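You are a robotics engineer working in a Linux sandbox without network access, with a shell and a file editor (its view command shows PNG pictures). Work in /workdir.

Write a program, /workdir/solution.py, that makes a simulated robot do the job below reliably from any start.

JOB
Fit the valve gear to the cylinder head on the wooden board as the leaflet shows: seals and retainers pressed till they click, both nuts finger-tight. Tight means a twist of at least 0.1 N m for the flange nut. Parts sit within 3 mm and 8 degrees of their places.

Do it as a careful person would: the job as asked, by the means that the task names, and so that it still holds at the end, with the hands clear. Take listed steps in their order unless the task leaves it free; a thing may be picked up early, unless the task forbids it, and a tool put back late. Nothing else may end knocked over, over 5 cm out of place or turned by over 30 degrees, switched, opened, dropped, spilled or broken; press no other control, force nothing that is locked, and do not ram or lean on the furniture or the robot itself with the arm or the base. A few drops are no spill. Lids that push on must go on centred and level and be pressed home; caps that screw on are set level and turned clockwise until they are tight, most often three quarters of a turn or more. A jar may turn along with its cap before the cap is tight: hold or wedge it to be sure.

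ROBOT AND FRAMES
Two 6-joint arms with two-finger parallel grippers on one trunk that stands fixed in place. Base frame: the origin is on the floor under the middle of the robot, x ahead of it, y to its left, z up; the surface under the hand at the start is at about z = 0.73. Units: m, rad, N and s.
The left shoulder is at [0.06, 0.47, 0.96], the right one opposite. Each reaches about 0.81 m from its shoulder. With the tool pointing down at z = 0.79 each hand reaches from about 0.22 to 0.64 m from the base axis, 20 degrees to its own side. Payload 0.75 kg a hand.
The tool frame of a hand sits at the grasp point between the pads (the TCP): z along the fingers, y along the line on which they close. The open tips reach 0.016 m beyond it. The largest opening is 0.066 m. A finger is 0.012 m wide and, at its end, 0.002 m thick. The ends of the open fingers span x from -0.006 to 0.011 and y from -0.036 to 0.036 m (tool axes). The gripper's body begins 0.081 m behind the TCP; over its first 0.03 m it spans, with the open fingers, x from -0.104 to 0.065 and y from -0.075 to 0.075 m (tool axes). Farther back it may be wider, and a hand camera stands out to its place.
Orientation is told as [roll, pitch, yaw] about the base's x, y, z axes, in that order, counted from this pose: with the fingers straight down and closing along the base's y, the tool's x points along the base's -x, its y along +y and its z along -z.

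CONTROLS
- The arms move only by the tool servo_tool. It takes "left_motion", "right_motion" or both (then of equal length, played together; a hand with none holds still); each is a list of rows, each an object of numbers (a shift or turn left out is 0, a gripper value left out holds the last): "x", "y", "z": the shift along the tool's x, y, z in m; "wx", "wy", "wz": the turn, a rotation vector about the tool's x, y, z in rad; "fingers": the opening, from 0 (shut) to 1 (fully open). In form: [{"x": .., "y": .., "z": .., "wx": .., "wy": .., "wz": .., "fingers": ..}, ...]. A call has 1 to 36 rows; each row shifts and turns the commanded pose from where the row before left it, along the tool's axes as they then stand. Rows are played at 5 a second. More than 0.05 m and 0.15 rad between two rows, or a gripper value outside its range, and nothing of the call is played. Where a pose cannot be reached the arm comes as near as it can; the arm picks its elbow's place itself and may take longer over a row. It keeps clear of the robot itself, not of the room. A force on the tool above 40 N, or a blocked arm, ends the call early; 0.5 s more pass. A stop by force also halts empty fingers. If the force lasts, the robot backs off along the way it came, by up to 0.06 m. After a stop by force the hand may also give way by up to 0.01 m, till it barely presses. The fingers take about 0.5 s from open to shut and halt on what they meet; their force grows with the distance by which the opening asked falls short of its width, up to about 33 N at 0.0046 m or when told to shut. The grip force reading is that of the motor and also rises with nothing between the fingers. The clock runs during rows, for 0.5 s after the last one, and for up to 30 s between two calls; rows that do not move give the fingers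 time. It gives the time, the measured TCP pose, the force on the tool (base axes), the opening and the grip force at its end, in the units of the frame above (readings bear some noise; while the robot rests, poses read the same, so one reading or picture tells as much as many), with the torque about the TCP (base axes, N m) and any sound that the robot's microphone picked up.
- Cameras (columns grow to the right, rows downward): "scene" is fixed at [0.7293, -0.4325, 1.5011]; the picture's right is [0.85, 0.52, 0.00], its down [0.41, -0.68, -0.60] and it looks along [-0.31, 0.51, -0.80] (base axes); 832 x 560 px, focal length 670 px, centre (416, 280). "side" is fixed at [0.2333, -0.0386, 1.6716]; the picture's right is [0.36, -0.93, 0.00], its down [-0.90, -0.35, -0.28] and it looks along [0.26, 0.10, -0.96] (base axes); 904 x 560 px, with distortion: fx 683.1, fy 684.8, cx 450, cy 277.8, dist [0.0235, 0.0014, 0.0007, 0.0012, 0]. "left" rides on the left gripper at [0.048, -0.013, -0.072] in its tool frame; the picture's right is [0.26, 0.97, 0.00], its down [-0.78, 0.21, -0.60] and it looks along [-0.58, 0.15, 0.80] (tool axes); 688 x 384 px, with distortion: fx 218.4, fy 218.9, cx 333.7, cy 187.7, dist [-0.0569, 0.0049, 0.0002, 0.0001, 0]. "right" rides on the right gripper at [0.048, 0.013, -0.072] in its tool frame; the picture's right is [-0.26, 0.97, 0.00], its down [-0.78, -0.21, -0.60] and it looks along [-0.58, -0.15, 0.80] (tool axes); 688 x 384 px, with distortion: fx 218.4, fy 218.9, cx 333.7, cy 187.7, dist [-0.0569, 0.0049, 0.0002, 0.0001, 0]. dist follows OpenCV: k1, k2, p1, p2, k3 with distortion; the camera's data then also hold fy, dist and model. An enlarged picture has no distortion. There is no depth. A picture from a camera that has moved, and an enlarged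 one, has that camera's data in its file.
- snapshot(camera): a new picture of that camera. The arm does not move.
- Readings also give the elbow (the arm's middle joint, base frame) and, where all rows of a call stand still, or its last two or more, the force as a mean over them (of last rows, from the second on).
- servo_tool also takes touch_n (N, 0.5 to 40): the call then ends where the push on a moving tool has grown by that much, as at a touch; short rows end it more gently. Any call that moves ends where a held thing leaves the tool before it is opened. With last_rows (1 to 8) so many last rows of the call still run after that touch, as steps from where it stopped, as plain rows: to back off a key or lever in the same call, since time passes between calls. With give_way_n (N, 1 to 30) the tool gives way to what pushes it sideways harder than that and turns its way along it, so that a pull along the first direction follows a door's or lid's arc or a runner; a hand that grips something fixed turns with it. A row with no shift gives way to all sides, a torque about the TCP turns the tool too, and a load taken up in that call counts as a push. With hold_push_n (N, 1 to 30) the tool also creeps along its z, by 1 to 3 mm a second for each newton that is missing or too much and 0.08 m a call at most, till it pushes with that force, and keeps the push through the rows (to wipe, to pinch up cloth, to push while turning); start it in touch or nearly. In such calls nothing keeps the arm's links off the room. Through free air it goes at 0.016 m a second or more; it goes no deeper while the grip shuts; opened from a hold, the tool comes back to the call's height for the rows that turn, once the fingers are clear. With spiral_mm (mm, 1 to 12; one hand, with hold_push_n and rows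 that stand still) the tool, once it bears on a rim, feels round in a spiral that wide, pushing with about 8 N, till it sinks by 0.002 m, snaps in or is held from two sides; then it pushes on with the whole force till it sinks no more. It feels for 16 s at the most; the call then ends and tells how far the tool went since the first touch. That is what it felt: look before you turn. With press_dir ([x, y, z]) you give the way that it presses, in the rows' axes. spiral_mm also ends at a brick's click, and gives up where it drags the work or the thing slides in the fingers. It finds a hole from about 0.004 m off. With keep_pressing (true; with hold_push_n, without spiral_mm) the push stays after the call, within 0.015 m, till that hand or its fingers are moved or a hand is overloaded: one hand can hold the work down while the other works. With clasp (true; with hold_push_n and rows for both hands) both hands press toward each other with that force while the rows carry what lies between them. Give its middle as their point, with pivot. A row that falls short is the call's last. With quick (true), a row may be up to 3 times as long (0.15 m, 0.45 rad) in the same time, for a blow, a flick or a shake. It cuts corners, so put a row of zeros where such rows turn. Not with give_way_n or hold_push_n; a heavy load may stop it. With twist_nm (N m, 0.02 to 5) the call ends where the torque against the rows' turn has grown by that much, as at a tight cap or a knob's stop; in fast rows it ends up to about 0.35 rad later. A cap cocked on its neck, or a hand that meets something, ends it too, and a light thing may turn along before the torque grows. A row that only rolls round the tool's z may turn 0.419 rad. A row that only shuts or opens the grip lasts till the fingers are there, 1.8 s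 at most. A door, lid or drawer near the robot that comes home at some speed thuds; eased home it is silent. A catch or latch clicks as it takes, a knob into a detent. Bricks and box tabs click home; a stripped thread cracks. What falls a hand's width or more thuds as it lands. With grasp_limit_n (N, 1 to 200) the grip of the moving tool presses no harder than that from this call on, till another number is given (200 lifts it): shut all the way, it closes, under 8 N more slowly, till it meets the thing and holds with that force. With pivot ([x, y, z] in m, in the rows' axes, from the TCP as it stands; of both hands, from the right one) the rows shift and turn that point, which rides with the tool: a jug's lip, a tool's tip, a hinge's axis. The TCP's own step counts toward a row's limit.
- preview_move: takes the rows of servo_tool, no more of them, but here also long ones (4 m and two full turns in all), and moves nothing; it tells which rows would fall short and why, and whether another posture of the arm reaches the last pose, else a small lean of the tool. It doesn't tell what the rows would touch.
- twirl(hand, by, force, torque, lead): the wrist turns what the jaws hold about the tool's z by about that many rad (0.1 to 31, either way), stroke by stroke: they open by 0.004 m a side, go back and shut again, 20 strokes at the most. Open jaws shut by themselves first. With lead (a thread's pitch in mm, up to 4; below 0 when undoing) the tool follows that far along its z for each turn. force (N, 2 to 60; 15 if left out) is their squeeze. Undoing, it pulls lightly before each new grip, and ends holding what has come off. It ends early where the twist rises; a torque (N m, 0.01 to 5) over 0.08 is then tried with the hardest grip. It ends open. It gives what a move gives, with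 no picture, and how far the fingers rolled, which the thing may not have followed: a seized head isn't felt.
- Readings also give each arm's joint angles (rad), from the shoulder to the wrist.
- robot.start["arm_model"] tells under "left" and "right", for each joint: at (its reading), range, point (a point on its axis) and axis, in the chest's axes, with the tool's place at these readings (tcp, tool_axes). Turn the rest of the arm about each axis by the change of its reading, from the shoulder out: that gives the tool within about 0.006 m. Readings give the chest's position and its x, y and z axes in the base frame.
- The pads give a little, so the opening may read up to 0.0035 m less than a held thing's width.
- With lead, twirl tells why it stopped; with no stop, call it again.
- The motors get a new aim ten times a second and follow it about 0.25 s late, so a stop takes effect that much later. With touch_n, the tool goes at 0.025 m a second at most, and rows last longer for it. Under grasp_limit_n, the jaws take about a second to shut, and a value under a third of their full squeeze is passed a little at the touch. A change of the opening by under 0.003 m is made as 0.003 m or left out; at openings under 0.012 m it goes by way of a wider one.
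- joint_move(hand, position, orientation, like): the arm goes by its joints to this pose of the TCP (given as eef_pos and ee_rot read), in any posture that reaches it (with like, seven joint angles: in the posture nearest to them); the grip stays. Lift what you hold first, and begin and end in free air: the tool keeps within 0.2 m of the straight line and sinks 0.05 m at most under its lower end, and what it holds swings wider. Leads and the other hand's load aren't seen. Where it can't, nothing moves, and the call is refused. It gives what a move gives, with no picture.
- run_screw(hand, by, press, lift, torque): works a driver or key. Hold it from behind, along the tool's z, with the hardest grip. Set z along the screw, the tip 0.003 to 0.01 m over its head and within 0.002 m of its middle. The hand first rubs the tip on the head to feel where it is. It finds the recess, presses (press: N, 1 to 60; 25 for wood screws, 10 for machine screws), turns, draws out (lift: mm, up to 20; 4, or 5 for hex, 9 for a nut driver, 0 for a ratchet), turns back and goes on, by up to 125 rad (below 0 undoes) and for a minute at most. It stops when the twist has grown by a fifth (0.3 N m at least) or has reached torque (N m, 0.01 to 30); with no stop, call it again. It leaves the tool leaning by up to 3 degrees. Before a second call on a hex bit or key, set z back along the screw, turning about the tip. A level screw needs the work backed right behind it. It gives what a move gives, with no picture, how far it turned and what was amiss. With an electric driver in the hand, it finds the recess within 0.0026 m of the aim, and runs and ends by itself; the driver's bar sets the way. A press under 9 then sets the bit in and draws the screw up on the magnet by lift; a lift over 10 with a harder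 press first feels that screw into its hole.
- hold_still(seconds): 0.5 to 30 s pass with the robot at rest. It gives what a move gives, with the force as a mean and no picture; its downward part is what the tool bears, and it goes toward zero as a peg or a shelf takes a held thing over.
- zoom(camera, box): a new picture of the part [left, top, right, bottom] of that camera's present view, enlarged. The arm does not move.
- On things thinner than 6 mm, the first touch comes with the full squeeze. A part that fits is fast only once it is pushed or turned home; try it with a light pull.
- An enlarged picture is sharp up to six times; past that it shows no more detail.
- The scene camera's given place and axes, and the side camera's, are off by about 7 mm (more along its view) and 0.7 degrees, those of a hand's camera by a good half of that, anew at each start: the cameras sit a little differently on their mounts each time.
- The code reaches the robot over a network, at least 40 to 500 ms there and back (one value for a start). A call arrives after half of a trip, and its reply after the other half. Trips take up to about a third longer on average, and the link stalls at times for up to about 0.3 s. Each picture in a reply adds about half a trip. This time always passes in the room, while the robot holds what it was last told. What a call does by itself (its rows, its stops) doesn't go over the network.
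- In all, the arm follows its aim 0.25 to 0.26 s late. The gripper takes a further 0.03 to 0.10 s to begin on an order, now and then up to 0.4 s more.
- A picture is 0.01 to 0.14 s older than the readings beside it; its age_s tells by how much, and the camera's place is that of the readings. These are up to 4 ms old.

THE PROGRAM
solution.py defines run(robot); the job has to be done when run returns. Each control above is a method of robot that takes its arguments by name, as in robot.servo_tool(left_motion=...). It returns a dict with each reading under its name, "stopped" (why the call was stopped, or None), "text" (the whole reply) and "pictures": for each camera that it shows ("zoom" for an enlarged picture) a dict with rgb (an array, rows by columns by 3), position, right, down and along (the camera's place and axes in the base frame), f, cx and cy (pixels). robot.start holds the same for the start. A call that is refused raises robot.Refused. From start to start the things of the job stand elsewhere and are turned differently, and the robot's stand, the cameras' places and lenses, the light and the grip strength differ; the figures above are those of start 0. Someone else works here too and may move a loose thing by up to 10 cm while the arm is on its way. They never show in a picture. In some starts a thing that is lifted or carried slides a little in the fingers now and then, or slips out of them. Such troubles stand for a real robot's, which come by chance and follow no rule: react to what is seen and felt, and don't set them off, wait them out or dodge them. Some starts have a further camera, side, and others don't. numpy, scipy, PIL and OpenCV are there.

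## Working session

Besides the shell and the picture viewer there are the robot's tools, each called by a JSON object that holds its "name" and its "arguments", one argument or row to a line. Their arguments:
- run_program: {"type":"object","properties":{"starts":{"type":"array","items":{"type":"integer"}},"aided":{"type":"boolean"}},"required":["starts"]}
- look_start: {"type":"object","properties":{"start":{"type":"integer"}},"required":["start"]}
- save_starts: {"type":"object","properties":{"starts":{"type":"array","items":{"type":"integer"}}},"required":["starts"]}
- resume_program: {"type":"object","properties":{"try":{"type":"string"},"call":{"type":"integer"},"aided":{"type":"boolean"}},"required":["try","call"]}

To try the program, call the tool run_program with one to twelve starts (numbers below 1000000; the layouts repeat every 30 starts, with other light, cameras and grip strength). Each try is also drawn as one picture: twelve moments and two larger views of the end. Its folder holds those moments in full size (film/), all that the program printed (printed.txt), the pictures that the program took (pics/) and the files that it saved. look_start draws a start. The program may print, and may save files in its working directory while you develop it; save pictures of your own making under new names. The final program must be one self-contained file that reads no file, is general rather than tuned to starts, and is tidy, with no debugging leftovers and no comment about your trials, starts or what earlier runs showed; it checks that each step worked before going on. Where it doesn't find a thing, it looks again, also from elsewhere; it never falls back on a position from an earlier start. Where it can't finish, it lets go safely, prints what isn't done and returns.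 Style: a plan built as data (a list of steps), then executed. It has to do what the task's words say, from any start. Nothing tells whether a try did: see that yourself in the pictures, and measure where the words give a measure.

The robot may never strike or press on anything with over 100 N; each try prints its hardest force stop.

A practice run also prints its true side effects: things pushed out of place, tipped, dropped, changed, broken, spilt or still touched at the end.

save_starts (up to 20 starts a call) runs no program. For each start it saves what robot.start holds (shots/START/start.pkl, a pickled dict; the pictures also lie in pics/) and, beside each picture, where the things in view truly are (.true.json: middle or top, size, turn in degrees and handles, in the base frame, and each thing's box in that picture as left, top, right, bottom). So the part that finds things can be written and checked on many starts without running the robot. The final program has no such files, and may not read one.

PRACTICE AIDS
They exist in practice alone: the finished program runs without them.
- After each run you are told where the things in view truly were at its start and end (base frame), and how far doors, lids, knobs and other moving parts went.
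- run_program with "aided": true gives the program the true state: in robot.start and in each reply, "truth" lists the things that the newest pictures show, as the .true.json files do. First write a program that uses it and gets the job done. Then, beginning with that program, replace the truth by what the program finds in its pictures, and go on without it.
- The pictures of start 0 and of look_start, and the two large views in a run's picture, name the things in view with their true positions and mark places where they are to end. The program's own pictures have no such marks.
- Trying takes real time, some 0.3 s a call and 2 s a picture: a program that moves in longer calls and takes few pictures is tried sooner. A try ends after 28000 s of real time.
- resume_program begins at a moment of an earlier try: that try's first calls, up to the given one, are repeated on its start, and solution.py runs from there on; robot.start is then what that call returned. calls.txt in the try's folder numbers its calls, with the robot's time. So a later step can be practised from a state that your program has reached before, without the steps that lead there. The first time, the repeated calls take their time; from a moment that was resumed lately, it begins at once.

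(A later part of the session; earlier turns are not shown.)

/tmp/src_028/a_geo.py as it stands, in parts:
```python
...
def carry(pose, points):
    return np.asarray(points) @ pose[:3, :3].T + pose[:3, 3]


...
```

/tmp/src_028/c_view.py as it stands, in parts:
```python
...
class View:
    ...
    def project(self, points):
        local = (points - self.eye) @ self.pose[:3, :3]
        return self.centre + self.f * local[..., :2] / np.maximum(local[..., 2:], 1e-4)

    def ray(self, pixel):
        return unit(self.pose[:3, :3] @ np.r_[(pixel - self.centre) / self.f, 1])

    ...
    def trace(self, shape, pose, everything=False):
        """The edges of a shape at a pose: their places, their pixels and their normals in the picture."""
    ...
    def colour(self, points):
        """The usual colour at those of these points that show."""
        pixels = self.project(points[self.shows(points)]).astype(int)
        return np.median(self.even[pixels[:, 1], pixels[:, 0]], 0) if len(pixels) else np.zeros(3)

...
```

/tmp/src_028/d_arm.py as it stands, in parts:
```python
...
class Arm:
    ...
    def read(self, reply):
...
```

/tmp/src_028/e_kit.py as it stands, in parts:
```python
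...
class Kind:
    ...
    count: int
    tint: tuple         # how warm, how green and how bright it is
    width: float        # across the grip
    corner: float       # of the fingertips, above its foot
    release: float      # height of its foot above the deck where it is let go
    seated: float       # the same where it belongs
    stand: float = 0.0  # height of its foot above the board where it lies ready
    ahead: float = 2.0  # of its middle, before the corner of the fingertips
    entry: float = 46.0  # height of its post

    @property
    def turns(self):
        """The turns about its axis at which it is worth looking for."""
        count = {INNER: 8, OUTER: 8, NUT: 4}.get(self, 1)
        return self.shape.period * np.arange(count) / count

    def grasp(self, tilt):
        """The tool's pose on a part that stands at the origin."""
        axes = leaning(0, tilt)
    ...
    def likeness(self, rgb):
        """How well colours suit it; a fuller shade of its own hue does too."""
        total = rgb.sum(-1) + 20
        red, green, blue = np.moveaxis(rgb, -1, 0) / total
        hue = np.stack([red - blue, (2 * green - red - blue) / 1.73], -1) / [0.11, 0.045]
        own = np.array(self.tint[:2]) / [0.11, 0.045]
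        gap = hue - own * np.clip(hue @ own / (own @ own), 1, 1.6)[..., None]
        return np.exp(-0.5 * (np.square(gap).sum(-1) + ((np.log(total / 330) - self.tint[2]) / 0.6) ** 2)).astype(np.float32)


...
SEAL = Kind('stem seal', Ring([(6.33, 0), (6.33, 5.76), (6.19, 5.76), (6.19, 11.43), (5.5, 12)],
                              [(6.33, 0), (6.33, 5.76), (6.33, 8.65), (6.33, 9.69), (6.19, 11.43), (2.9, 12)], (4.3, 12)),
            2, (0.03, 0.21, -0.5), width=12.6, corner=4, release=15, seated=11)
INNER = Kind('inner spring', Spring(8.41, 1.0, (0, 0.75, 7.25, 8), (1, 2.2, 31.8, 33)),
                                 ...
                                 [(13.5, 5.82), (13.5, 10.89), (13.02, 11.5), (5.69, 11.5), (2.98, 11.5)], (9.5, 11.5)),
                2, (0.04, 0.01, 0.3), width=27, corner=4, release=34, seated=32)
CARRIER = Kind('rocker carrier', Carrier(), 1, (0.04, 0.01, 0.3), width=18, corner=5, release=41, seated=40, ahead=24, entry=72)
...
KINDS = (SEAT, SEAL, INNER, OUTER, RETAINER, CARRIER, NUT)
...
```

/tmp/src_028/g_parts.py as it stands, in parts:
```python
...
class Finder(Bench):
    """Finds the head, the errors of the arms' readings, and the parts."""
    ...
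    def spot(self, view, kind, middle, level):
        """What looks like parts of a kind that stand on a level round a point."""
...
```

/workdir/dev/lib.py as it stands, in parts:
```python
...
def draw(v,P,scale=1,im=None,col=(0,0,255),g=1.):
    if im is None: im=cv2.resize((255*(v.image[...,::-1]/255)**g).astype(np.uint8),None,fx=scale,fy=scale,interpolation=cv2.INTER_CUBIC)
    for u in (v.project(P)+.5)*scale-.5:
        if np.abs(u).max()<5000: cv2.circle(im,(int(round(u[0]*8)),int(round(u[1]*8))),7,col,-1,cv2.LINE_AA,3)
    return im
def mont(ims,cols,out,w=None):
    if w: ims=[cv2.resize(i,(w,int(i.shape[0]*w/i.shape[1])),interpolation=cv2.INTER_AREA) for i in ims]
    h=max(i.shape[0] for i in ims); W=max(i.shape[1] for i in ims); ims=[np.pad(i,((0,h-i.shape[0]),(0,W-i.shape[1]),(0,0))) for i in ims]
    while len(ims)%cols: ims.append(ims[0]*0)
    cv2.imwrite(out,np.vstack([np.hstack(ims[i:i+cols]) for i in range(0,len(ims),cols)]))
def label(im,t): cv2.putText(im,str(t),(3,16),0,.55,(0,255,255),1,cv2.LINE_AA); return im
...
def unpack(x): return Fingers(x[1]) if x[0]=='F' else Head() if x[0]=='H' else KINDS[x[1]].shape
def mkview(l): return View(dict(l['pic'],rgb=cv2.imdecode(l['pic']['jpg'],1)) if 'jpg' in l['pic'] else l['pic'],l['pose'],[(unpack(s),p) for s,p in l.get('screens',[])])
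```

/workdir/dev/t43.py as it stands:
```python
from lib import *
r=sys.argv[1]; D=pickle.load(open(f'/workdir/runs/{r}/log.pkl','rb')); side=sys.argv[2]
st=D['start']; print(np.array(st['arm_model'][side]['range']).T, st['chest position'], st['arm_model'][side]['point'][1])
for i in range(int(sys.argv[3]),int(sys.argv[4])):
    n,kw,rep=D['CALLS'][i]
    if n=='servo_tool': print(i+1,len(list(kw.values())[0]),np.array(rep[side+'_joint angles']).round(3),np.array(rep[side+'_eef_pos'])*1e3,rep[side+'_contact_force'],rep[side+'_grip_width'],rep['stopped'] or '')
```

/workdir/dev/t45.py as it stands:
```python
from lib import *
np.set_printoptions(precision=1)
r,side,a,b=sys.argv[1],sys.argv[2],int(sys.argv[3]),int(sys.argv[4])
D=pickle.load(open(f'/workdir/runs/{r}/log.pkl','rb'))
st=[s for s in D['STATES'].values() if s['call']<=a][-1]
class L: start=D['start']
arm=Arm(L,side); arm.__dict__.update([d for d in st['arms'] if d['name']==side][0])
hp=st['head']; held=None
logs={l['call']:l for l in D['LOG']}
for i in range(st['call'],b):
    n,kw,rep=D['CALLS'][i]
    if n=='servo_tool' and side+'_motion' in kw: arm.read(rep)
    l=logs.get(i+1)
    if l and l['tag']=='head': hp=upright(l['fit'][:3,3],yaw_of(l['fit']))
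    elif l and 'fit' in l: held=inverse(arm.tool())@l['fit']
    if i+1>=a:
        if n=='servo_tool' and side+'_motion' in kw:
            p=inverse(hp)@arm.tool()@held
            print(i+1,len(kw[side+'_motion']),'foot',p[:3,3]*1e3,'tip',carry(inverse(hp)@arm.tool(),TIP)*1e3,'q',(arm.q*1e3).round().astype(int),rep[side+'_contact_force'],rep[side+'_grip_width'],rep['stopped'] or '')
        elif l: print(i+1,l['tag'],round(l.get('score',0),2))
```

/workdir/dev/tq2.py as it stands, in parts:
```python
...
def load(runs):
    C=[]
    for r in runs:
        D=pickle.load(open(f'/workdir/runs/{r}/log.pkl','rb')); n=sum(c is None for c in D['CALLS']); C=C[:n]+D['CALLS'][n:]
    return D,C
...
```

```bash
cd /workdir && grep -B32 -A22 "TROUBLE the spring seat" runs/028_start22/notes.txt | grep -v " cal \|hover" | cut -c1-160; echo; grep -B8 -A14 "TROUBLE the stem seal" runs/028_start18/notes.txt | cut -c1-200;  grep " parts " runs/028_start18/notes.txt | cut -c1-520
```

```text
  42 MARK 1 measure the left fingers
  47 fingers 0.71 [-0.6 -1.   2.6 -4.2 -2.6  6.1]
  49 fingers 0.72 [-0.8 -1.   3.  -4.6 -3.7  3.4]
  49 MARK 2 measure the right fingers
  54 fingers 0.69 [-0.8  0.9  2.1 -2.3 -0.6 -0.2]
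  56 fingers 0.73 [-1.2  0.8  2.8 -1.6 -1.9  1. ]
  56 MARK 3 fit spring seat 1 of 2
  66 parts [('spat', 484, -93, 747, 0.53), ('spat', 482, 132, 747, 0.35), ('stal', 482, 180, 739, 0.49), ('inng', 539, 133, 739, 0.58), ('inng', 541, -92, 739, 
  80 parts [('spat', 484, -93, 747, 0.61), ('spat', 482, 131, 747, 0.59), ('stal', 485, -140, 739, 0.71), ('stal', 481, 180, 739, 0.78), ('inng', 539, 133, 739,
  80 choose spring seat (24.0, 0.0) [(4.8, 'l', 30), (4.9, 'l', 35), (5.6, 'l', 40)]
  84 see 0.66 8 [ 0.8 -0.6 -0.2 -0.1 -0.8  0. ]
  86 see 0.69 8 [ 0.1  0.1 -0.4 -0.6 -0.8 -0. ]
  91   at [-0.1 -0.7  0.5  3.2 -1.2 -2.5]
  93 hold 0.71 0.0262 [ 4.7  0.  13.9] [-0.4 -0.8  0.1 10.6 -2.6  0.8]
  94 bring 2.6 291
  96 hold 0.64 0.0262 [ 4.7  0.  13.8] [ 0.  -0.  -0.  -4.5  0.5 -7.1]
  97 head 0.71 [-0.7 -0.1  0.3 -2.6 -2.9 -0.9]
 109 hold 0.6 0.0262 [ 4.9 -0.1 13.6] [ 0.2 -0.1 -0.3 -4.1  1.  -9.6]
 109 down False [25.8  0.1 21.2] lag -0.0
 111 head 0.69 [-0.3 -0.2  0.1 -3.7 -2.7 -0.7]
 121 TROUBLE the spring seat is not in the fingers
 126 ends [0.69, 0.53]
 126 find head 0.69 [ 1.4  0.2  0.  -0.6  1.   0.1]
 128 head 0.7 [-0.8 -0.7 -0.5 -3.7 -1.7  1.9]
 129 on post 0.62 [23.5  0.  -0. ] [ -8.  -12.7]
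 129 MARK 4 fit spring seat 2 of 2
 129 choose spring seat (-24.0, 0.0) [(3.5, 'r', 30), (4.0, 'r', 35), (4.8, 'r', 40)]
 133 see 0.69 8 [ 0.6  0.2 -0.   0.7 -0.5  0.1]
 137 see 0.69 8 [-0.2  0.1  0.   0.9 -1.5 -0.1]
 142   at [ 0.3  0.1 -0.2  1.2 -0.3 -2.6]
 144 hold 0.72 0.0255 [ 5.4 -0.  12.6] [-0.5 -0.3 -0.2 -2.6 -2.8  6.8]
 145 bring 1.7 15
 147 hold 0.7 0.0255 [ 5.3 -0.1 12.9] [-0.1 -0.1  0.3  1.  -2.9 -2.2]
 148 head 0.65 [ 0.7 -0.4  0.3  2.  -0.7 -0.1]
 165 hold 0.7 0.0255 [ 5.3 -0.1 12.8] [ 0.   0.  -0.1  0.2 -0.1 -2.5]

 207 choose stem seal (-24.0, 0.0) [(2.6, 'r', 30), (2.8, 'r', 35), (3.3, 'r', 25)]
 211 see 0.42 0 [-0.2  0.7 -0.6 -2.3  1.4  0.3]
 212 see 0.06 -12 [ 8.5 -6.9  0.5 -1.3  0.7 -0.3]
 212   hover [-6.   0.8 13.7]
 213   hover [0.7 0.9 2.1]
 214   hover [-1.5  0.  -0.8]
 215   hover [ 1.4  0.  -0.3]
 216 see 0.32 0 [ 0.   0.4 -0.6 -1.7  1.3  0.3]
 216 TROUBLE the stem seal is not where it was seen
 220 ends [0.71, 0.53]
 220 find head 0.71 [ 0.3 -0.3 -0.2  0.9  1.   1.7]
 230 parts [('stal', 485, -144, 740, np.float64(0.37))]
 244 parts [('stal', 485, -145, 740, np.float64(0.71))]
 244 choose stem seal (-24.0, 0.0) [(4.3, 'r', 35), (4.8, 'r', 25), (4.8, 'r', 40)]
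 246 see 0.53 0 [-0.1  1.7 -0.5 -1.9  1.6  0.1]
 247 see 0.15 -12 [11.5 -6.4  0.6  0.8 -0.3 -0. ]
 247   hover [-5.9  3.  19.6]
 248   hover [-0.1 -0.7 -1.2]
 249 see 0.59 0 [ 0.   0.2 -0.6 -1.8  1.7  0.2]
 249   hover [-0.1 -1.  -1.1]
 253   at [-0.8 -0.2 -0.7 -1.9  0.9 -0.3]
 256 hold 0.34 0.0116 [ 8.1 -0.  19.8] [ 0.2  0.3  0.1 -1.6  3.   1.6]
 257 bring 0.3 28
  66 parts [('spat', 484, -97, 748, 0.55), ('spat', 482, 129, 748, 0.55), ('stal', 485, -144, 740, 0.48), ('stal', 482, 176, 740, 0.56), ('inng', 541, -95, 740, 0.51), ('inng', 539, 129, 740, 0.5), ('oung', 541, -148, 740, 0.56), ('oung', 539, 182, 740, 0.55), ('reer', 602, -91, 740, 0.72), ('reer', 601, 126, 740, 0.7), ('roer', 600, -166, 740, 0.86), ('flut', 482, 222, 740, 0.56), ('flut', 485, -189, 740, 0.54)]
 230 parts [('stal', 485, -144, 740, np.float64(0.37))]
 244 parts [('stal', 485, -145, 740, np.float64(0.71))]
```

```bash
cd /workdir/dev && python3 t45.py 028_start22 left 96 123; python3 - <<'E'
from lib import *
ims=[]
for r,calls in (('028_start22',(96,109)),('028_start18',(211,216,249,256)),('028_start16',(238,248))):
    D=pickle.load(open(f'/workdir/runs/{r}/log.pkl','rb'))
    for l in D['LOG']:
        if l['call'] in calls:
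            v=mkview(l); im=draw(v,v.trace(unpack(l['shape']),l['fit'])[0][::2],1,g=.7); ims.append(label(im[:,104:-104].copy(),f"{r[-2:]} {l['call']} {l['score']:.2f}"))
mont(ims,4,'/workdir/v/a.png',440)
E
```

```text
96 spring seat 0.64
97 head 0.71
98 7 foot [25.7 -0.4 48.6] tip [23.8  1.5 46. ] q [ 616 1042  595  408 1073 -660] [5.9, -3.2, 3.7] 0.0262 
99 1 foot [24.3  0.3 41.1] tip [22.4  2.2 38.5] q [ 616 1045  614  412 1059 -665] [9.3, -6.2, 4.5] 0.0262 
100 1 foot [24.4  0.  39.8] tip [22.5  2.  37.2] q [ 616 1044  620  414 1052 -670] [6.4, -3.4, 3.6] 0.0262 
101 1 foot [24.3 -0.2 37.8] tip [22.4  1.7 35.2] q [ 616 1044  627  417 1044 -675] [-3.5, 1.8, 3.2] 0.0262 
102 1 foot [23.5  0.2 33.2] tip [21.6  2.1 30.6] q [ 616 1051  626  417 1044 -677] [-18.1, 11.9, 1.1] 0.0262 
103 1 foot [24.4 -0.6 32.2] tip [22.5  1.3 29.6] q [ 616 1055  625  419 1038 -681] [-5.2, 3.1, 2.1] 0.0262 
104 5 foot [26.1  1.1 24.7] tip [24.2  3.  22.1] q [ 613 1057  646  424 1011 -682] [10.1, -6.7, 2.3] 0.0262 
105 1 foot [25.6  1.1 22.9] tip [23.7  3.  20.3] q [ 614 1057  653  424 1005 -683] [-2.9, 3.0, 1.3] 0.0262 
106 1 foot [25.3  0.3 22.9] tip [23.4  2.2 20.3] q [ 615 1057  653  424 1004 -688] [0.2, 0.0, 4.1] 0.0262 
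107 5 foot [25.5  1.7 20.4] tip [23.7  3.6 17.8] q [ 614 1059  656  422 1002 -689] [-12.8, 8.8, 2.3] 0.0262 
108 1 foot [25.6 -0.4 20.7] tip [23.7  1.5 18.1] q [ 616 1060  655  422  995 -689] [2.2, -1.3, 4.1] 0.0262 
109 spring seat 0.6
110 4 foot [25.4 -0.1 19.7] tip [23.3  1.3 16.6] q [ 616 1069  640  422 1007 -688] [-22.6, 16.0, 0.5] 0.0262 
111 head 0.69
112 8 foot [25.8  1.7 26.3] tip [23.8  3.1 23.2] q [ 613 1038  683  433  984 -703] [5.5, -3.2, 4.9] 0.0262 
113 7 foot [23.   1.7 21.3] tip [20.9  3.2 18.2] q [ 618 1045  681  421  991 -688] [-20.1, 14.0, 1.6] 0.0262 
114 7 foot [24.9  0.4 23.4] tip [22.8  1.9 20.3] q [ 617 1054  659  422 1000 -689] [-22.7, 16.1, 0.5] 0.0262 
115 1 foot [24.8  0.2 22.8] tip [22.7  1.6 19.7] q [ 617 1055  658  424 1000 -689] [-12.0, 8.5, 1.6] 0.0262 
116 5 foot [25.5 -0.3 18.4] tip [23.4  1.1 15.3] q [ 618 1060  665  424  984 -693] [-4.4, 3.1, 1.3] 0.0262 
117 1 foot [24.9  0.  15.1] tip [22.9  1.5 12. ] q [ 617 1061  674  428  976 -698] [8.3, -6.3, 2.9] 0.0262 
118 1 foot [25.1 -0.3 15. ] tip [23.   1.2 11.9] q [ 617 1061  674  429  974 -700] [-4.5, 3.5, 4.0] 0.0262 
119 5 foot [22.9 -3.1 14. ] tip [20.8 -1.7 10.8] q [ 621 1061  679  436  967 -702] [-16.4, 10.9, 4.4] 0.0185 
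120 1 foot [22.9 -3.2 13.9] tip [20.8 -1.8 10.8] q [ 621 1062  677  436  969 -702] [-24.5, 15.5, 4.4] 0.0185 
121 5 foot [23.  -3.3 13.9] tip [21.  -1.8 10.8] q [ 621 1064  674  436  970 -700] [-24.2, 16.6, 6.1] 0.0185 
122 2 foot [23.1 -3.3 13.9] tip [21.  -1.9 10.8] q [ 621 1064  674  436  970 -700] [-23.2, 15.6, 5.4] 0.0185 
123 2 foot [25.7 -1.7 11.4] tip [23.7 -0.3  8.2] q [ 619 1069  672  428  963 -700] [1.6, -0.8, 3.5] 0.0336 
```

View /workdir/v/a.png

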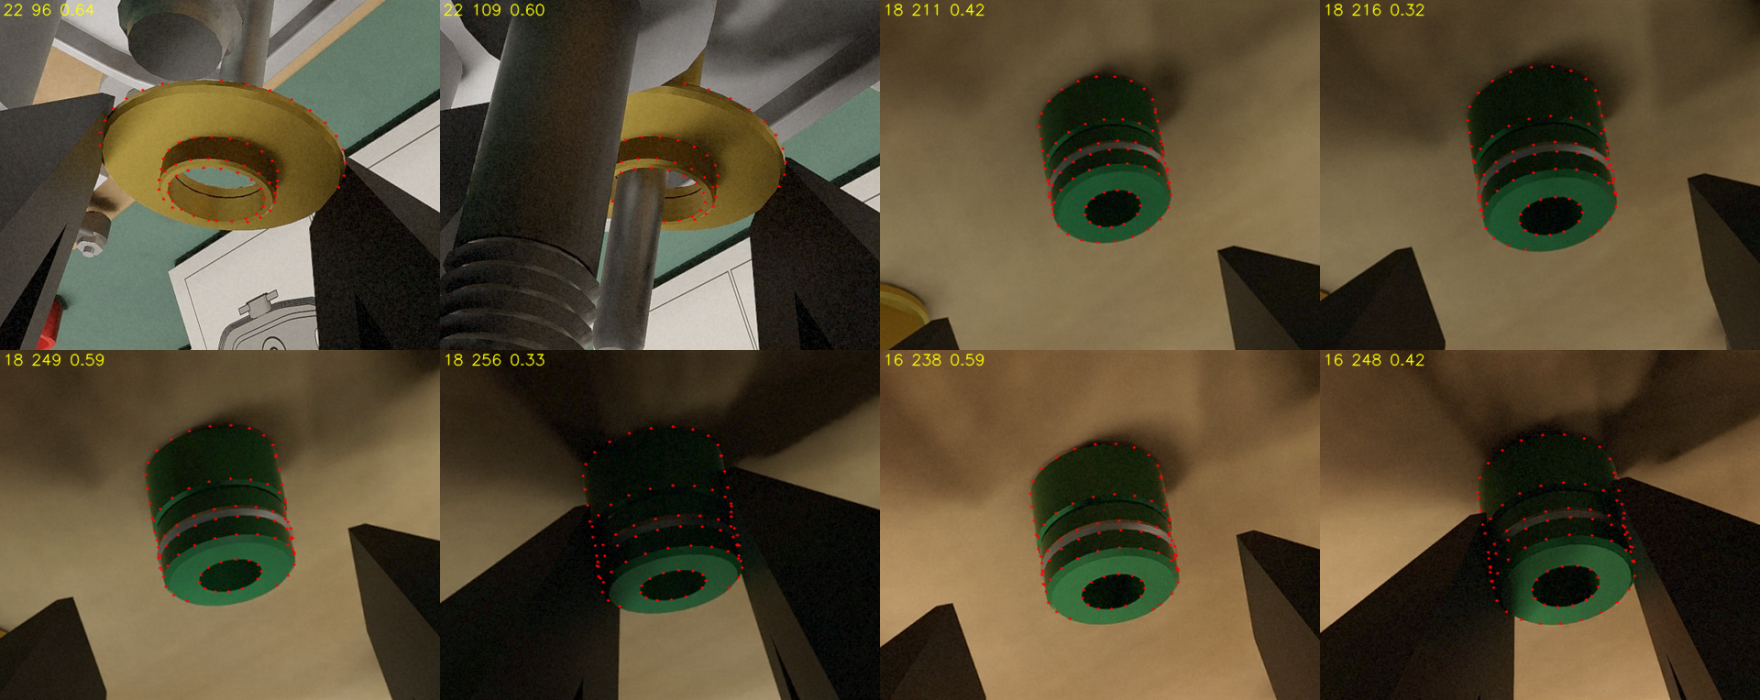

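```bash
cd /workdir/dev && cat > t47.py <<'E'
from lib import *
np.set_printoptions(precision=2)
import collections
rows=collections.defaultdict(list)
for r in sorted(glob.glob('/workdir/runs/02[58]_*')):
    D=pickle.load(open(r+'/log.pkl','rb'))
    for l in D['LOG']:
        k=[k for k in KINDS if k.name==l['tag']]
        if k and l['score']>0.2:
            k=k[0]; v=mkview(l); rgb=v.colour(carry(l['fit'],k.shape.face)); t=rgb.sum()+20; R,G,B=rgb/t
            rows[k.name].append((float(k.likeness(rgb)),R-B,(2*G-R-B)/1.73,np.log(t/330),l['score'],int(r.split('start')[1]),l['call']))
pickle.dump(dict(rows),open('/tmp/col.pkl','wb'))
for k,a in rows.items():
    a=np.array(a); print(k,len(a),[x for x in KINDS if x.name==k][0].tint)
    for p in (0,2,10,50,90,98,100): print('  ',p,np.percentile(a[:,:5],p,axis=0))
    print('  worst',a[np.argsort(a[:,0])[:3]].tolist().__repr__()[:0], [np.round(x,2).tolist() for x in a[np.argsort(a[:,0])[:3]]])
E
python3 t47.py
```

```text
spring seat 205 (0.28, 0.08, 0.1)
   0 [ 0.18  0.28  0.04 -0.35  0.32]
   2 [ 0.51  0.29  0.06 -0.28  0.44]
   10 [ 0.71  0.32  0.07 -0.21  0.62]
   50 [ 0.91  0.36  0.08 -0.01  0.69]
   90 [0.99 0.4  0.1  0.08 0.74]
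   98 [1.   0.43 0.11 0.13 0.75]
   100 [1.   0.45 0.11 0.18 0.76]
  worst  [[0.18, 0.45, 0.04, -0.34, 0.5, 16.0, 179.0], [0.41, 0.44, 0.06, -0.18, 0.68, 19.0, 163.0], [0.42, 0.44, 0.06, -0.33, 0.6, 16.0, 175.0]]
stem seal 233 (0.03, 0.21, -0.5)
   0 [ 0.08 -0.13  0.18 -1.16  0.21]
   2 [ 0.17 -0.11  0.24 -1.    0.3 ]
   10 [ 0.29 -0.09  0.28 -0.78  0.41]
   50 [ 0.53 -0.06  0.34 -0.33  0.53]
   90 [ 0.76 -0.02  0.38 -0.1   0.66]
   98 [ 0.86  0.02  0.4  -0.02  0.69]
   100 [1.   0.06 0.41 0.07 0.73]
  worst  [[0.08, -0.13, 0.4, -0.59, 0.3, 6.0, 183.0], [0.11, -0.09, 0.41, -0.84, 0.26, 10.0, 255.0], [0.12, -0.07, 0.41, -0.83, 0.21, 18.0, 189.0]]
inner spring 255 (-0.24, -0.065, -0.4)
   0 [ 0.14 -0.5  -0.16 -1.44  0.21]
   2 [ 0.28 -0.48 -0.14 -1.08  0.33]
   10 [ 0.48 -0.45 -0.12 -0.97  0.49]
   50 [ 0.79 -0.39 -0.09 -0.63  0.59]
   90 [ 0.94 -0.33 -0.06 -0.3   0.64]
   98 [ 0.98 -0.29 -0.03 -0.2   0.67]
   100 [ 1.   -0.18  0.02 -0.15  0.71]
  worst  [[0.14, -0.23, 0.02, -0.47, 0.21, 17.0, 435.0], [0.16, -0.33, -0.04, -1.44, 0.51, 13.0, 414.0], [0.2, -0.5, -0.15, -1.04, 0.45, 9.0, 273.0]]
outer spring 274 (0.11, 0.01, -0.6)
   0 [ 0.02 -0.07 -0.05 -1.74  0.21]
   2 [ 0.18  0.01 -0.02 -1.48  0.28]
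   10 [ 0.4   0.05 -0.01 -1.26  0.39]
   50 [ 0.82  0.1   0.01 -0.87  0.55]
   90 [ 0.97  0.17  0.03 -0.56  0.61]
   98 [ 0.99  0.19  0.06 -0.4   0.64]
   100 [1.   0.28 0.11 0.09 0.66]
  worst  [[0.02, -0.01, 0.11, -1.54, 0.28, 6.0, 470.0], [0.09, 0.02, 0.08, -1.38, 0.22, 6.0, 471.0], [0.09, 0.05, 0.05, -1.74, 0.28, 20.0, 508.0]]
retainer 241 (0.04, 0.01, 0.3)
   0 [ 0.7  -0.01 -0.   -0.12  0.28]
   2 [ 0.79 -0.   -0.   -0.09  0.54]
   10 [ 0.83  0.02  0.   -0.02  0.57]
   50 [0.91 0.04 0.01 0.07 0.61]
   90 [0.95 0.08 0.02 0.15 0.67]
   98 [0.97 0.09 0.02 0.18 0.69]
   100 [0.98 0.11 0.03 0.22 0.72]
  worst  [[0.7, -0.01, 0.02, -0.11, 0.61, 6.0, 492.0], [0.76, 0.09, 0.01, -0.11, 0.66, 16.0, 607.0], [0.76, 0.04, 0.02, -0.12, 0.56, 18.0, 481.0]]
rocker carrier 162 (0.04, 0.01, 0.3)
   0 [ 0.75 -0.02 -0.01  0.26  0.39]
   2 [ 0.81 -0.02 -0.01  0.28  0.51]
   10 [ 0.88 -0.   -0.    0.31  0.68]
   50 [0.95 0.03 0.   0.41 0.75]
   90 [0.97 0.05 0.01 0.49 0.78]
   98 [0.99 0.06 0.01 0.59 0.8 ]
   100 [0.99 0.07 0.01 0.68 0.81]
  worst  [[0.75, -0.02, 0.01, 0.63, 0.67, 14.0, 621.0], [0.8, 0.05, 0.0, 0.68, 0.7, 17.0, 797.0], [0.81, 0.01, -0.01, 0.59, 0.73, 22.0, 676.0]]
flange nut 832 (0.31, 0.07, -0.2)
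   0 [ 0.62  0.27  0.05 -0.5   0.46]
   2 [ 0.71  0.28  0.06 -0.27  0.64]
   10 [ 0.78  0.31  0.07 -0.15  0.66]
   50 [0.89 0.34 0.08 0.01 0.71]
   90 [0.97 0.39 0.1  0.13 0.76]
   98 [0.99 0.42 0.11 0.2  0.77]
   100 [1.   0.44 0.12 0.28 0.8 ]
  worst  [[0.62, 0.29, 0.1, 0.17, 0.77, 14.0, 952.0], [0.63, 0.29, 0.1, 0.25, 0.8, 6.0, 992.0], [0.64, 0.29, 0.11, 0.1, 0.71, 14.0, 1182.0]]
```

```bash
cd /workdir/dev && cat > t48.py <<'E'
from lib import *
np.set_printoptions(precision=2)
res={}
for r in sorted(glob.glob('/workdir/runs/028_*'))[::2]:
    D=pickle.load(open(r+'/log.pkl','rb')); st=[s for k,s in D['STATES'].items() if k.startswith('4 ')][0]
    class F: head_pose=st['head']
    for l in [l for l in D['LOG'] if l['tag']=='over'][:4]:
        v=mkview(l); ray=v.ray(v.centre); 
        seals=[p[1][:3,3] for p in st['parts'] if KINDS[p[0]] is SEAL]; s=min(seals,key=lambda s:np.linalg.norm(s-v.eye))
        for tint in ((0.03,0.21,-0.5),(-0.01,0.24,-0.5),(0,0.23,-0.5),(-0.02,0.25,-0.4)):
            SEAL.tint=tint; f=Finder.spot(F,v,SEAL,s+[0.05,-0.02*np.sign(s[1]),0],st['board'])
            res.setdefault(tint,[]).append((max([p.score for p in f if np.linalg.norm((p.pose[:3,3]-s)[:2])<0.008],default=0),max([p.score for p in f if np.linalg.norm((p.pose[:3,3]-s)[:2])>0.008],default=0)))
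for t,a in res.items(): print(t,np.array(a)[:,0],np.array(a)[:,1].max())
a=np.array(pickle.load(open('/tmp/col.pkl','rb'))['stem seal'])
for tint in res:
    hue=a[:,1:3]/[.11,.045]; own=np.array(tint[:2])/[.11,.045]; gap=hue-own*np.clip(hue@own/(own@own),1,1.6)[:,None]
    print(tint,np.percentile(np.exp(-.5*((gap**2).sum(1)+((a[:,3]-tint[2])/.6)**2)),[0,2,10,50]))
E
python3 t48.py
```

```text
(0.03, 0.21, -0.5) [0.42 0.   0.58 0.   0.48 0.   0.55 0.   0.   0.   0.56 0.   0.41 0.   0.5  0.   0.   0.   0.35 0.  ] 0.0
(-0.01, 0.24, -0.5) [0.   0.   0.36 0.   0.   0.   0.3  0.   0.   0.   0.37 0.   0.   0.   0.   0.   0.   0.   0.   0.  ] 0.0
(0, 0.23, -0.5) [0.   0.   0.43 0.   0.33 0.   0.38 0.   0.   0.   0.45 0.   0.3  0.   0.33 0.   0.   0.   0.   0.  ] 0.0
(-0.02, 0.25, -0.4) [0.  0.  0.  0.  0.  0.  0.  0.  0.  0.  0.3 0.  0.  0.  0.  0.  0.  0.  0.  0. ] 0.0
(0.03, 0.21, -0.5) [0.08 0.17 0.29 0.53]
(-0.01, 0.24, -0.5) [0.27 0.54 0.66 0.82]
(0, 0.23, -0.5) [0.34 0.47 0.59 0.77]
(-0.02, 0.25, -0.4) [0.17 0.54 0.69 0.87]
```

```bash
cd /workdir/dev && cat > t49.py <<'E'
from lib import *
np.set_printoptions(precision=2)
ims=[]
for r in sorted(glob.glob('/workdir/runs/028_*'))[::4]:
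    D=pickle.load(open(r+'/log.pkl','rb')); st=[s for k,s in D['STATES'].items() if k.startswith('4 ')][0]
    for l in [l for l in D['LOG'] if l['tag']=='over'][:4]:
        v=mkview(l)
        seals=[p[1] for p in st['parts'] if KINDS[p[0]] is SEAL]; s=min(seals,key=lambda s:np.linalg.norm(s[:3,3]-v.eye))
        rgb=v.colour(carry(s,SEAL.shape.face)); t=rgb.sum()+20; R,G,B=rgb/t; print(r[-2:],np.array([R-B,(2*G-R-B)/1.73,np.log(t/330)]),v.project(s[:3,3]),v.f/np.linalg.norm(s[:3,3]-v.eye))
        ims.append(draw(v,v.trace(SEAL.shape,s)[0][::12],1))
mont(ims[:4],2,'/workdir/v/a.png',688)
E
python3 t49.py
```

```text
13 [-0.02  0.17 -0.12] [341.56  85.23] 1342.6050456036473
13 [ 0.   0.  -2.8] [421.95 -16.22] 1338.831928266227
13 [-0.02  0.18 -0.16] [344.98  61.94] 1306.2797410470023
13 [ 0.   0.  -2.8] [269.95 -51.98] 1277.2649734255351
17 [ 0.01  0.15 -0.04] [346.38  79.32] 1342.1766491657925
17 [ 0.   0.  -2.8] [426.9  -25.53] 1332.1889438933867
17 [ 0.02  0.17 -0.23] [344.51  78.57] 1331.5406512859774
17 [ 0.   0.  -2.8] [268.81 -39.58] 1292.3426143231602
21 [ 0.03  0.15 -0.22] [344.51  79.74] 1329.8492009204797
21 [ 0.   0.  -2.8] [423.11 -23.41] 1325.0196018793104
21 [ 0.    0.15 -0.12] [346.04  62.11] 1299.8192206269691
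21 [ 0.   0.  -2.8] [270.1  -49.34] 1286.8596921170542
```

View /workdir/v/a.png

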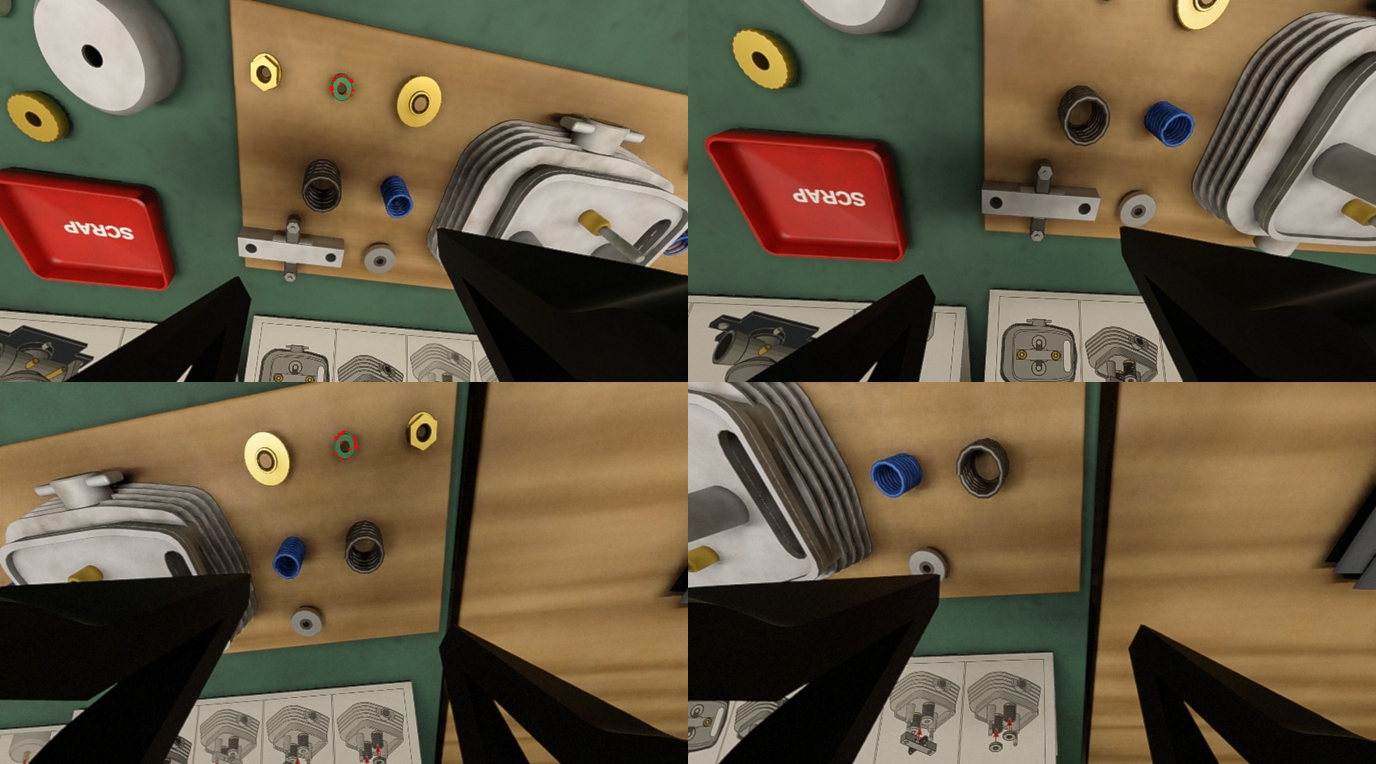

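```bash
cd /workdir && python3 - <<'E'
p='src/e_kit.py'; s=open(p).read()
s=s.replace("    entry: float = 46.0  # height of its post\n","    entry: float = 46.0  # height of its post\n    fullest: float = 1.6  # how much fuller than its tint it may look\n")
s=s.replace("np.clip(hue @ own / (own @ own), 1, 1.6)","np.clip(hue @ own / (own @ own), 1, self.fullest)")
s=s.replace("2, (0.03, 0.21, -0.5), width=12.6, corner=4, release=15, seated=11)","2, (-0.005, 0.17, -0.45), width=12.6, corner=4, release=15, seated=11, fullest=2.3)")
s=s.replace("width=27, corner=4, release=34, seated=32)","width=27, corner=4, release=32.7, seated=32)")
open(p,'w').write(s)
E
cd dev; sed -i 's/for tint in ((0.03.*/for tint in ((0.03,0.21,-0.5),(-0.005,0.17,-0.45),(0.01,0.17,-0.45),(0,0.16,-0.45)):/; s/,1,1.6)/,1,2.3)/' t48.py; python3 t48.py; python3 t43.py 028_start21 right 1183 1199 | cut -c1-120;  python3 t43.py 028_start22 right 1252 1260 | cut -c1-120; python3 t43.py 028_start13 right 1458 1464 | cut -c1-120
```

```text
(0.03, 0.21, -0.5) [0.42 0.   0.58 0.   0.48 0.   0.55 0.   0.   0.   0.56 0.   0.41 0.   0.5  0.   0.   0.   0.35 0.  ] 0.0
(-0.005, 0.17, -0.45) [0.52 0.   0.58 0.   0.58 0.   0.55 0.   0.57 0.   0.56 0.   0.62 0.   0.59 0.   0.56 0.   0.6  0.  ] 0.0
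(0.01, 0.17, -0.45) [0.52 0.   0.58 0.   0.58 0.   0.55 0.   0.57 0.   0.56 0.   0.62 0.   0.59 0.   0.56 0.   0.6  0.  ] 0.0
(0, 0.16, -0.45) [0.52 0.   0.58 0.   0.58 0.   0.55 0.   0.57 0.   0.56 0.   0.62 0.   0.59 0.   0.56 0.   0.6  0.  ] 0.0
(0.03, 0.21, -0.5) [0.22 0.31 0.39 0.57]
(-0.005, 0.17, -0.45) [0.49 0.56 0.65 0.83]
(0.01, 0.17, -0.45) [0.34 0.44 0.53 0.71]
(0, 0.16, -0.45) [0.34 0.47 0.61 0.79]
[[-3.0543 -1.8151  0.      0.0349 -3.0543 -1.8326 -3.0543]
 [ 3.0543  1.2217  0.      3.1067  3.0543  2.1991  3.0543]] [0.0001, 0.0001, 0.9601] [0.06, -0.47, 0.0]
1185 9 [ 0.637  0.923  0.     0.819  0.424  0.974 -0.815] [546.8 -25.1 874.8] [1.4, 2.4, 3.0] 0.026 
1186 2 [ 0.637  0.925  0.     0.817  0.424  0.972 -0.815] [547.6 -25.6 874.3] [-5.2, -3.9, 3.9] 0.013 
1187 3 [ 0.67   0.867  0.     0.929  0.316  0.845 -0.597] [546.6 -25.2 873.6] [24.3, 17.2, -5.1] 0.013 
1188 3 [ 0.707  0.836  0.     0.99   0.162  0.764 -0.316] [546.2 -25.6 873.2] [22.6, 18.4, -5.8] 0.013 
1189 3 [ 0.742  0.826  0.     1.011 -0.012  0.735 -0.012] [546.  -26.4 872.9] [23.0, 18.3, -4.8] 0.013 
1190 3 [ 0.782  0.834  0.     0.995 -0.204  0.764  0.312] [546.4 -27.1 873.4] [-12.0, -15.5, 0.1] 0.013 
1191 2 [ 0.782  0.834  0.     0.991 -0.204  0.77   0.312] [546.1 -27.3 873.3] [-7.7, -9.2, -1.9] 0.026 
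1192 10 [ 0.642  0.922  0.     0.831  0.422  0.96  -0.819] [545.4 -23.3 872.1] [-19.7, -12.8, -1.0] 0.026 
1195 12 [ 0.78   0.834  0.     0.984 -0.188  0.778  0.284] [546.1 -26.6 876.1] [0.4, 1.8, 3.6] 0.026 
1196 2 [ 0.778  0.834  0.     0.986 -0.19   0.775  0.291] [546.7 -26.8 875.8] [-9.2, -8.6, 4.2] 0.013 
1197 3 [ 0.817  0.864  0.     0.929 -0.342  0.853  0.569] [546.5 -26.6 876.6] [-14.3, -15.5, -0.7] 0.013 
1198 3 [ 0.848  0.916  0.     0.831 -0.443  0.969  0.787] [546.8 -25.7 877.2] [-15.6, -19.8, 0.1] 0.013 
1199 3 [ 0.874  1.009  0.     0.651 -0.508  1.138  0.955] [546.7 -24.7 877.9] [-15.9, -21.2, -0.5] 0.013 
[[-3.0543 -1.8151  0.      0.0349 -3.0543 -1.8326 -3.0543]
 [ 3.0543  1.2217  0.      3.1067  3.0543  2.1991  3.0543]] [0.0001, 0.0001, 0.96] [0.06, -0.47, 0.0]
1253 10 [ 0.653  0.915  0.     0.848  0.421  0.941 -0.757] [541.  -18.9 871.9] [-16.6, -12.4, -0.2] 0.0252 
1256 13 [ 0.803  0.82   0.     1.009 -0.23   0.747  0.419] [539.3 -18.2 879.3] [4.4, 5.2, 4.7] 0.0252 
1257 2 [ 0.803  0.82   0.     1.012 -0.237  0.742  0.429] [539.8 -18.5 878.4] [-7.4, -6.7, 3.1] 0.0129 
1258 3 [ 0.838  0.852  0.     0.951 -0.372  0.827  0.691] [539.8 -18.1 879.2] [-16.3, -18.2, 0.2] 0.0129 
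1259 3 [ 0.869  0.906  0.     0.85  -0.475  0.949  0.915] [539.6 -17.  879.9] [-15.7, -20.7, 0.8] 0.0129 
1260 3 [ 0.895  0.998  0.     0.668 -0.531  1.124  1.075] [539.6 -16.  880.6] [-16.2, -21.8, -0.2] 0.0129 
[[-3.0543 -1.8151  0.      0.0349 -3.0543 -1.8326 -3.0543]
 [ 3.0543  1.2217  0.      3.1067  3.0543  2.1991  3.0543]] [-0.0001, 0.0002, 0.9601] [0.06, -0.47, 0.0]
1459 13 [ 0.787  0.822  0.     1.016 -0.199  0.768  0.298] [540.  -26.9 872.6] [-2.3, -2.5, 3.7] 0.0261 
1460 7 [ 0.787  0.829  0.     0.995 -0.197  0.782  0.293] [541.1 -25.5 874.9] [0.0, 0.7, 3.4] 0.0261 
1461 2 [ 0.785  0.829  0.     0.997 -0.201  0.778  0.291] [542.2 -26.5 874.6] [0.4, 2.1, 7.7] 0.013 
1462 3 [ 0.82   0.857  0.     0.942 -0.344  0.855  0.564] [542.8 -26.4 875.3] [-14.5, -17.8, 1.1] 0.013 
1463 3 [ 0.853  0.916  0.     0.829 -0.449  0.988  0.792] [543.  -25.9 876.3] [-17.2, -19.7, 0.8] 0.013 
1464 3 [ 0.88   1.002  0.     0.663 -0.504  1.147  0.949] [542.5 -25.1 877.1] [-10.4, -13.2, 1.4] 0.013 
```

```bash
cd /workdir; for r in runs/028_*; do echo "== $r"; grep -v "hover\| head " $r/notes.txt | grep -B4 "MARK 1[56] " | grep -v "MARK\|--" | cut -c1-100 | sed 's/ pull.*//; s/  */ /g' | paste -sd'|' | sed 's/\[[^]]*\]|/|/g'; done; grep -h "slipped [2-5][0-9]" runs/028_*/notes.txt
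```

```text
== runs/028_start13
1178 turn 40 [-7. 1. 5. 8.] 0.013 |1182 nut 38 57.9 slipped 1 twist 0.08|1188 turn 30 [ 7. 28. 29.] 0.0142 |1192 nut 39 58.1 slipped 12 twist 0.29|1518 turn 39 [ 5. 4. 29. 39.] 0.0133 |1522 nut 4 58.5 slipped 4 twist 0.39|1527 turn 20 [38. 27.] 0.0145 |1531 nut 5 58.4 slipped 19 twist 0.38
== runs/028_start14
 911 turn 29 [ 4. 28. 40.] 0.0134 | 915 nut 39 58.1 slipped 6 twist 0.4| 919 turn 19 [40. 34.] 0.0145 | 923 nut 40 58.1 slipped 17 twist 0.4|1219 turn 39 [-5. -2. 0. 0.] 0.0131 |1223 nut 38 58.4 slipped 0 twist 0.0|1229 turn 40 [-2. 11. 36. 31.] 0.014 |1233 nut 39 58.3 slipped 11 twist 0.36
== runs/028_start15
 912 turn 29 [ 1. 22. 25.] 0.0137 | 916 nut 39 58.2 slipped 8 twist 0.25| 920 turn 19 [37. 28.] 0.0144 | 924 nut 40 58.2 slipped 18 twist 0.37|1222 turn 40 [-6. -1. -2. 0.] 0.0133 |1226 nut 38 58.4 slipped 1 twist 0.0|1233 turn 40 [-3. 13. 31. 30.] 0.0144 |1237 nut 39 58.5 slipped 16 twist 0.31
== runs/028_start16
 978 turn 40 [ 0. 3. 5. 11.] 0.0133 | 982 nut 38 58.1 slipped 0 twist 0.11| 988 turn 29 [ 1. 26. 22.] 0.0144 | 992 nut 39 58.2 slipped 14 twist 0.26|1287 turn 30 [ 2. 15. 20.] 0.0138 |1291 nut 39 58.3 slipped 9 twist 0.2|1296 turn 20 [35. 28.] 0.0147 |1300 nut 40 58.2 slipped 18 twist 0.35
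== runs/028_start17
1116 turn 40 [ 5. -2. 1. 8.] 0.0133 |1120 nut 38 58.1 slipped 1 twist 0.08|1126 turn 29 [ 4. 26. 28.] 0.0143 |1130 nut 39 58.0 slipped 12 twist 0.28|1447 turn 40 [-3. -2. 0. 3.] 0.0133 |1451 nut 38 58.5 slipped 0 twist 0.03|1459 turn 40 [ 5. 15. 30. 23.] 0.0148 |1463 nut 39 58.5 slipped 18 twist 0.3
== runs/028_start18
 947 turn 40 [-3. 0. 5. 5.] 0.0133 | 951 nut 38 58.2 slipped 0 twist 0.05| 956 turn 40 [15. 14. 11. 2.] 0.0139 | 960 nut 39 58.2 slipped 30 twist 0.15|1277 turn 30 [ 3. 21. 28.] 0.0136 |1281 nut 39 58.4 slipped 7 twist 0.28|1286 turn 19 [34. 28.] 0.0148 |1290 nut 40 58.4 slipped 19 twist 0.34
== runs/028_start19
 884 turn 40 [-5. -3. 0. 4.] 0.0133 | 888 nut 38 58.0 slipped 0 twist 0.04| 894 turn 29 [10. 26. 24.] 0.0144 | 898 nut 39 58.2 slipped 16 twist 0.26|1198 turn 40 [ 6. 6. 7. 27.] 0.0133 |1202 nut 38 58.5 slipped 4 twist 0.27|1206 turn 19 [26. 23.] 0.0144 |1210 nut 39 58.5 slipped 15 twist 0.26
== runs/028_start20
1058 turn 29 [ 6. 19. 28.] 0.0141 |1062 nut 39 58.0 slipped 10 twist 0.28|1066 turn 20 [30. 23.] 0.0147 |1070 nut 40 58.2 slipped 20 twist 0.3|1398 turn 29 [ 4. 22. 27.] 0.0134 |1402 nut 39 58.4 slipped 6 twist 0.27|1407 turn 40 [-8. 10. 35. 33.] 0.0147 |1411 nut 40 58.3 slipped 40 twist 0.35
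== runs/028_start21
 893 turn 40 [-1. 0. 4. 4.] 0.013 | 897 nut 38 58.2 slipped 0 twist 0.04| 905 turn 40 [ 2. 14. 28. 24.] 0.0147 | 909 nut 39 58.3 slipped 19 twist 0.28|1226 turn 39 [ 6. 8. 26. 39.] 0.0137 |1230 nut 1 58.4 slipped 9 twist 0.39|1235 turn 39 [ -1. -22. 0. 26.] 0.0139 |1239 nut 2 58.5 slipped 39 twist 0.26
== runs/028_start22
 968 turn 40 [ 5. 6. 8. 15.] 0.0133 | 972 nut 38 58.1 slipped 0 twist 0.15| 977 turn 40 [14. 10. 6. -1.] 0.0136 | 981 nut 39 58.1 slipped 34 twist 0.14|1305 turn 19 [16. 29.] 0.0136 |1309 nut 3 58.3 slipped 8 twist 0.29|1314 turn 20 [36. 32.] 0.0147 |1318 nut 4 58.3 slipped 19 twist 0.36
 960 nut 39 58.2 slipped 30 twist 0.15
1170 nut 35 59.0 slipped 41 twist 0.01
1070 nut 40 58.2 slipped 20 twist 0.3
1411 nut 40 58.3 slipped 40 twist 0.35
1239 nut 2 58.5 slipped 39 twist 0.26
 981 nut 39 58.1 slipped 34 twist 0.14
1255 nut 35 58.6 slipped 40 twist 0.0
```

```bash
cd /workdir; grep -l "1170 nut 35" runs/028_*/notes.txt; p(){ echo == $1; awk -v a=$2 -v b=$3 '$1>=a && $1<=b' runs/028_start$1/notes.txt | cut -c1-130; }; p 18 940 962; p 22 966 983;  p 22 1243 1256; p 20 1398 1412; cd dev; python3 - <<'E'
from lib import *
ims=[]
for r,calls in (('028_start18',(951,960)),('028_start22',(972,981,1246,1255)),('028_start20',(1402,1411))):
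    D=pickle.load(open(f'/workdir/runs/{r}/log.pkl','rb'))
    for l in D['LOG']:
        if l['call'] in calls:
            v=mkview(l); im=draw(v,v.trace(unpack(l['shape']),l['fit'])[0][::2],1,g=.8); ims.append(label(im[:,124:-124].copy(),f"{r[-2:]} {l['call']} {l['score']:.2f}"))
mont(ims,4,'/workdir/v/a.png',420)
E
```

```text
runs/028_start19/notes.txt
== 18
 940 head 0.61 [-0.   0.1  0.   0.3 -0.9 -2.9]
 941 nut 37 58.4 slipped 0 twist 0.08
 941   hover [ 0.6 -3.4 -0.9]
 942   hover [-0.5 -0.1 -0.4]
 947 turn 40 [-3.  0.  5.  5.] 0.0133 [ 0.4 -0.7 -0.2] pull [ 0.3 -1.2 -2. ]
 950 head 0.64 [ 0.1 -0.2 -0.  -0.  -1.5  2.7]
 951 nut 38 58.2 slipped 0 twist 0.05
 951   hover [-0.5  0.8  0.7]
 956 turn 40 [15. 14. 11.  2.] 0.0139 [ 0.  -4.8 -0.2] pull [ 0.2 -1.  -2. ]
 959 head 0.62 [ 0.4  0.  -0.   0.4 -1.3  1.2]
 960 nut 39 58.2 slipped 30 twist 0.15
 960 MARK 15 fit flange nut 2 of 2
 960 choose flange nut (0.0, -32.0) [(2.8, 'r', 30), (3.1, 'r', 25), (3.7, 'r', 35)]
== 22
 968 turn 40 [ 5.  6.  8. 15.] 0.0133 [-1.3 -0.2 -0.1] pull [-0.3 -0.  -2. ]
 971 head 0.66 [ 0.4 -0.2  0.2 -1.2 -1.2  2.2]
 972 nut 38 58.1 slipped 0 twist 0.15
 972   hover [1.2 0.  1.1]
 977 turn 40 [14. 10.  6. -1.] 0.0136 [-1.9 -2.9 -0.4] pull [-0.5  0.1 -2. ]
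 980 head 0.66 [ 0.1 -0.2  0.1 -1.3 -1.4 -0.6]
 981 nut 39 58.1 slipped 34 twist 0.14
 981 MARK 15 fit flange nut 2 of 2
 981 choose flange nut (0.0, -32.0) [(3.0, 'r', 30), (3.1, 'r', 25), (4.0, 'r', 35)]
== 22
1245 head 0.58 [ 0.2  0.  -0.1 -0.7 -0.7 -0.4]
1246 nut 34 58.8 slipped 0 twist -0.01
1246   hover [ 0.8  0.1 -1.4]
1251 turn 40 [ 0. -3. -9. -5.] 0.0133 [ 0.  -1.6 -0.2] pull [-1.2  0.5 -2. ]
1254 head 0.59 [-0.3 -0.2  0.  -0.4 -0.5 -2.4]
1255 nut 35 58.6 slipped 40 twist 0.0
1255   hover [ 1.1 -0.1 -4.5]
1256   hover [-0.4  0.2  1.8]
== 20
1398 turn 29 [ 4. 22. 27.] 0.0134 [-0.4 -0.3  0.2] pull [-0.7  2.8 -2. ]
1401 head 0.65 [-0.  -0.8 -0.1  0.2 -0.3 -6.9]
1402 nut 39 58.4 slipped 6 twist 0.27
1402   hover [ 0.8  0.8 -1.1]
1407 turn 40 [-8. 10. 35. 33.] 0.0147 [ 2.8  1.1 -0.2] pull [-0.5  3.  -2. ]
1410 head 0.65 [-0.4 -0.   0.2  0.3 -0.5 -3.4]
1411 nut 40 58.3 slipped 40 twist 0.35
1411 MARK 16 take the hands clear
```

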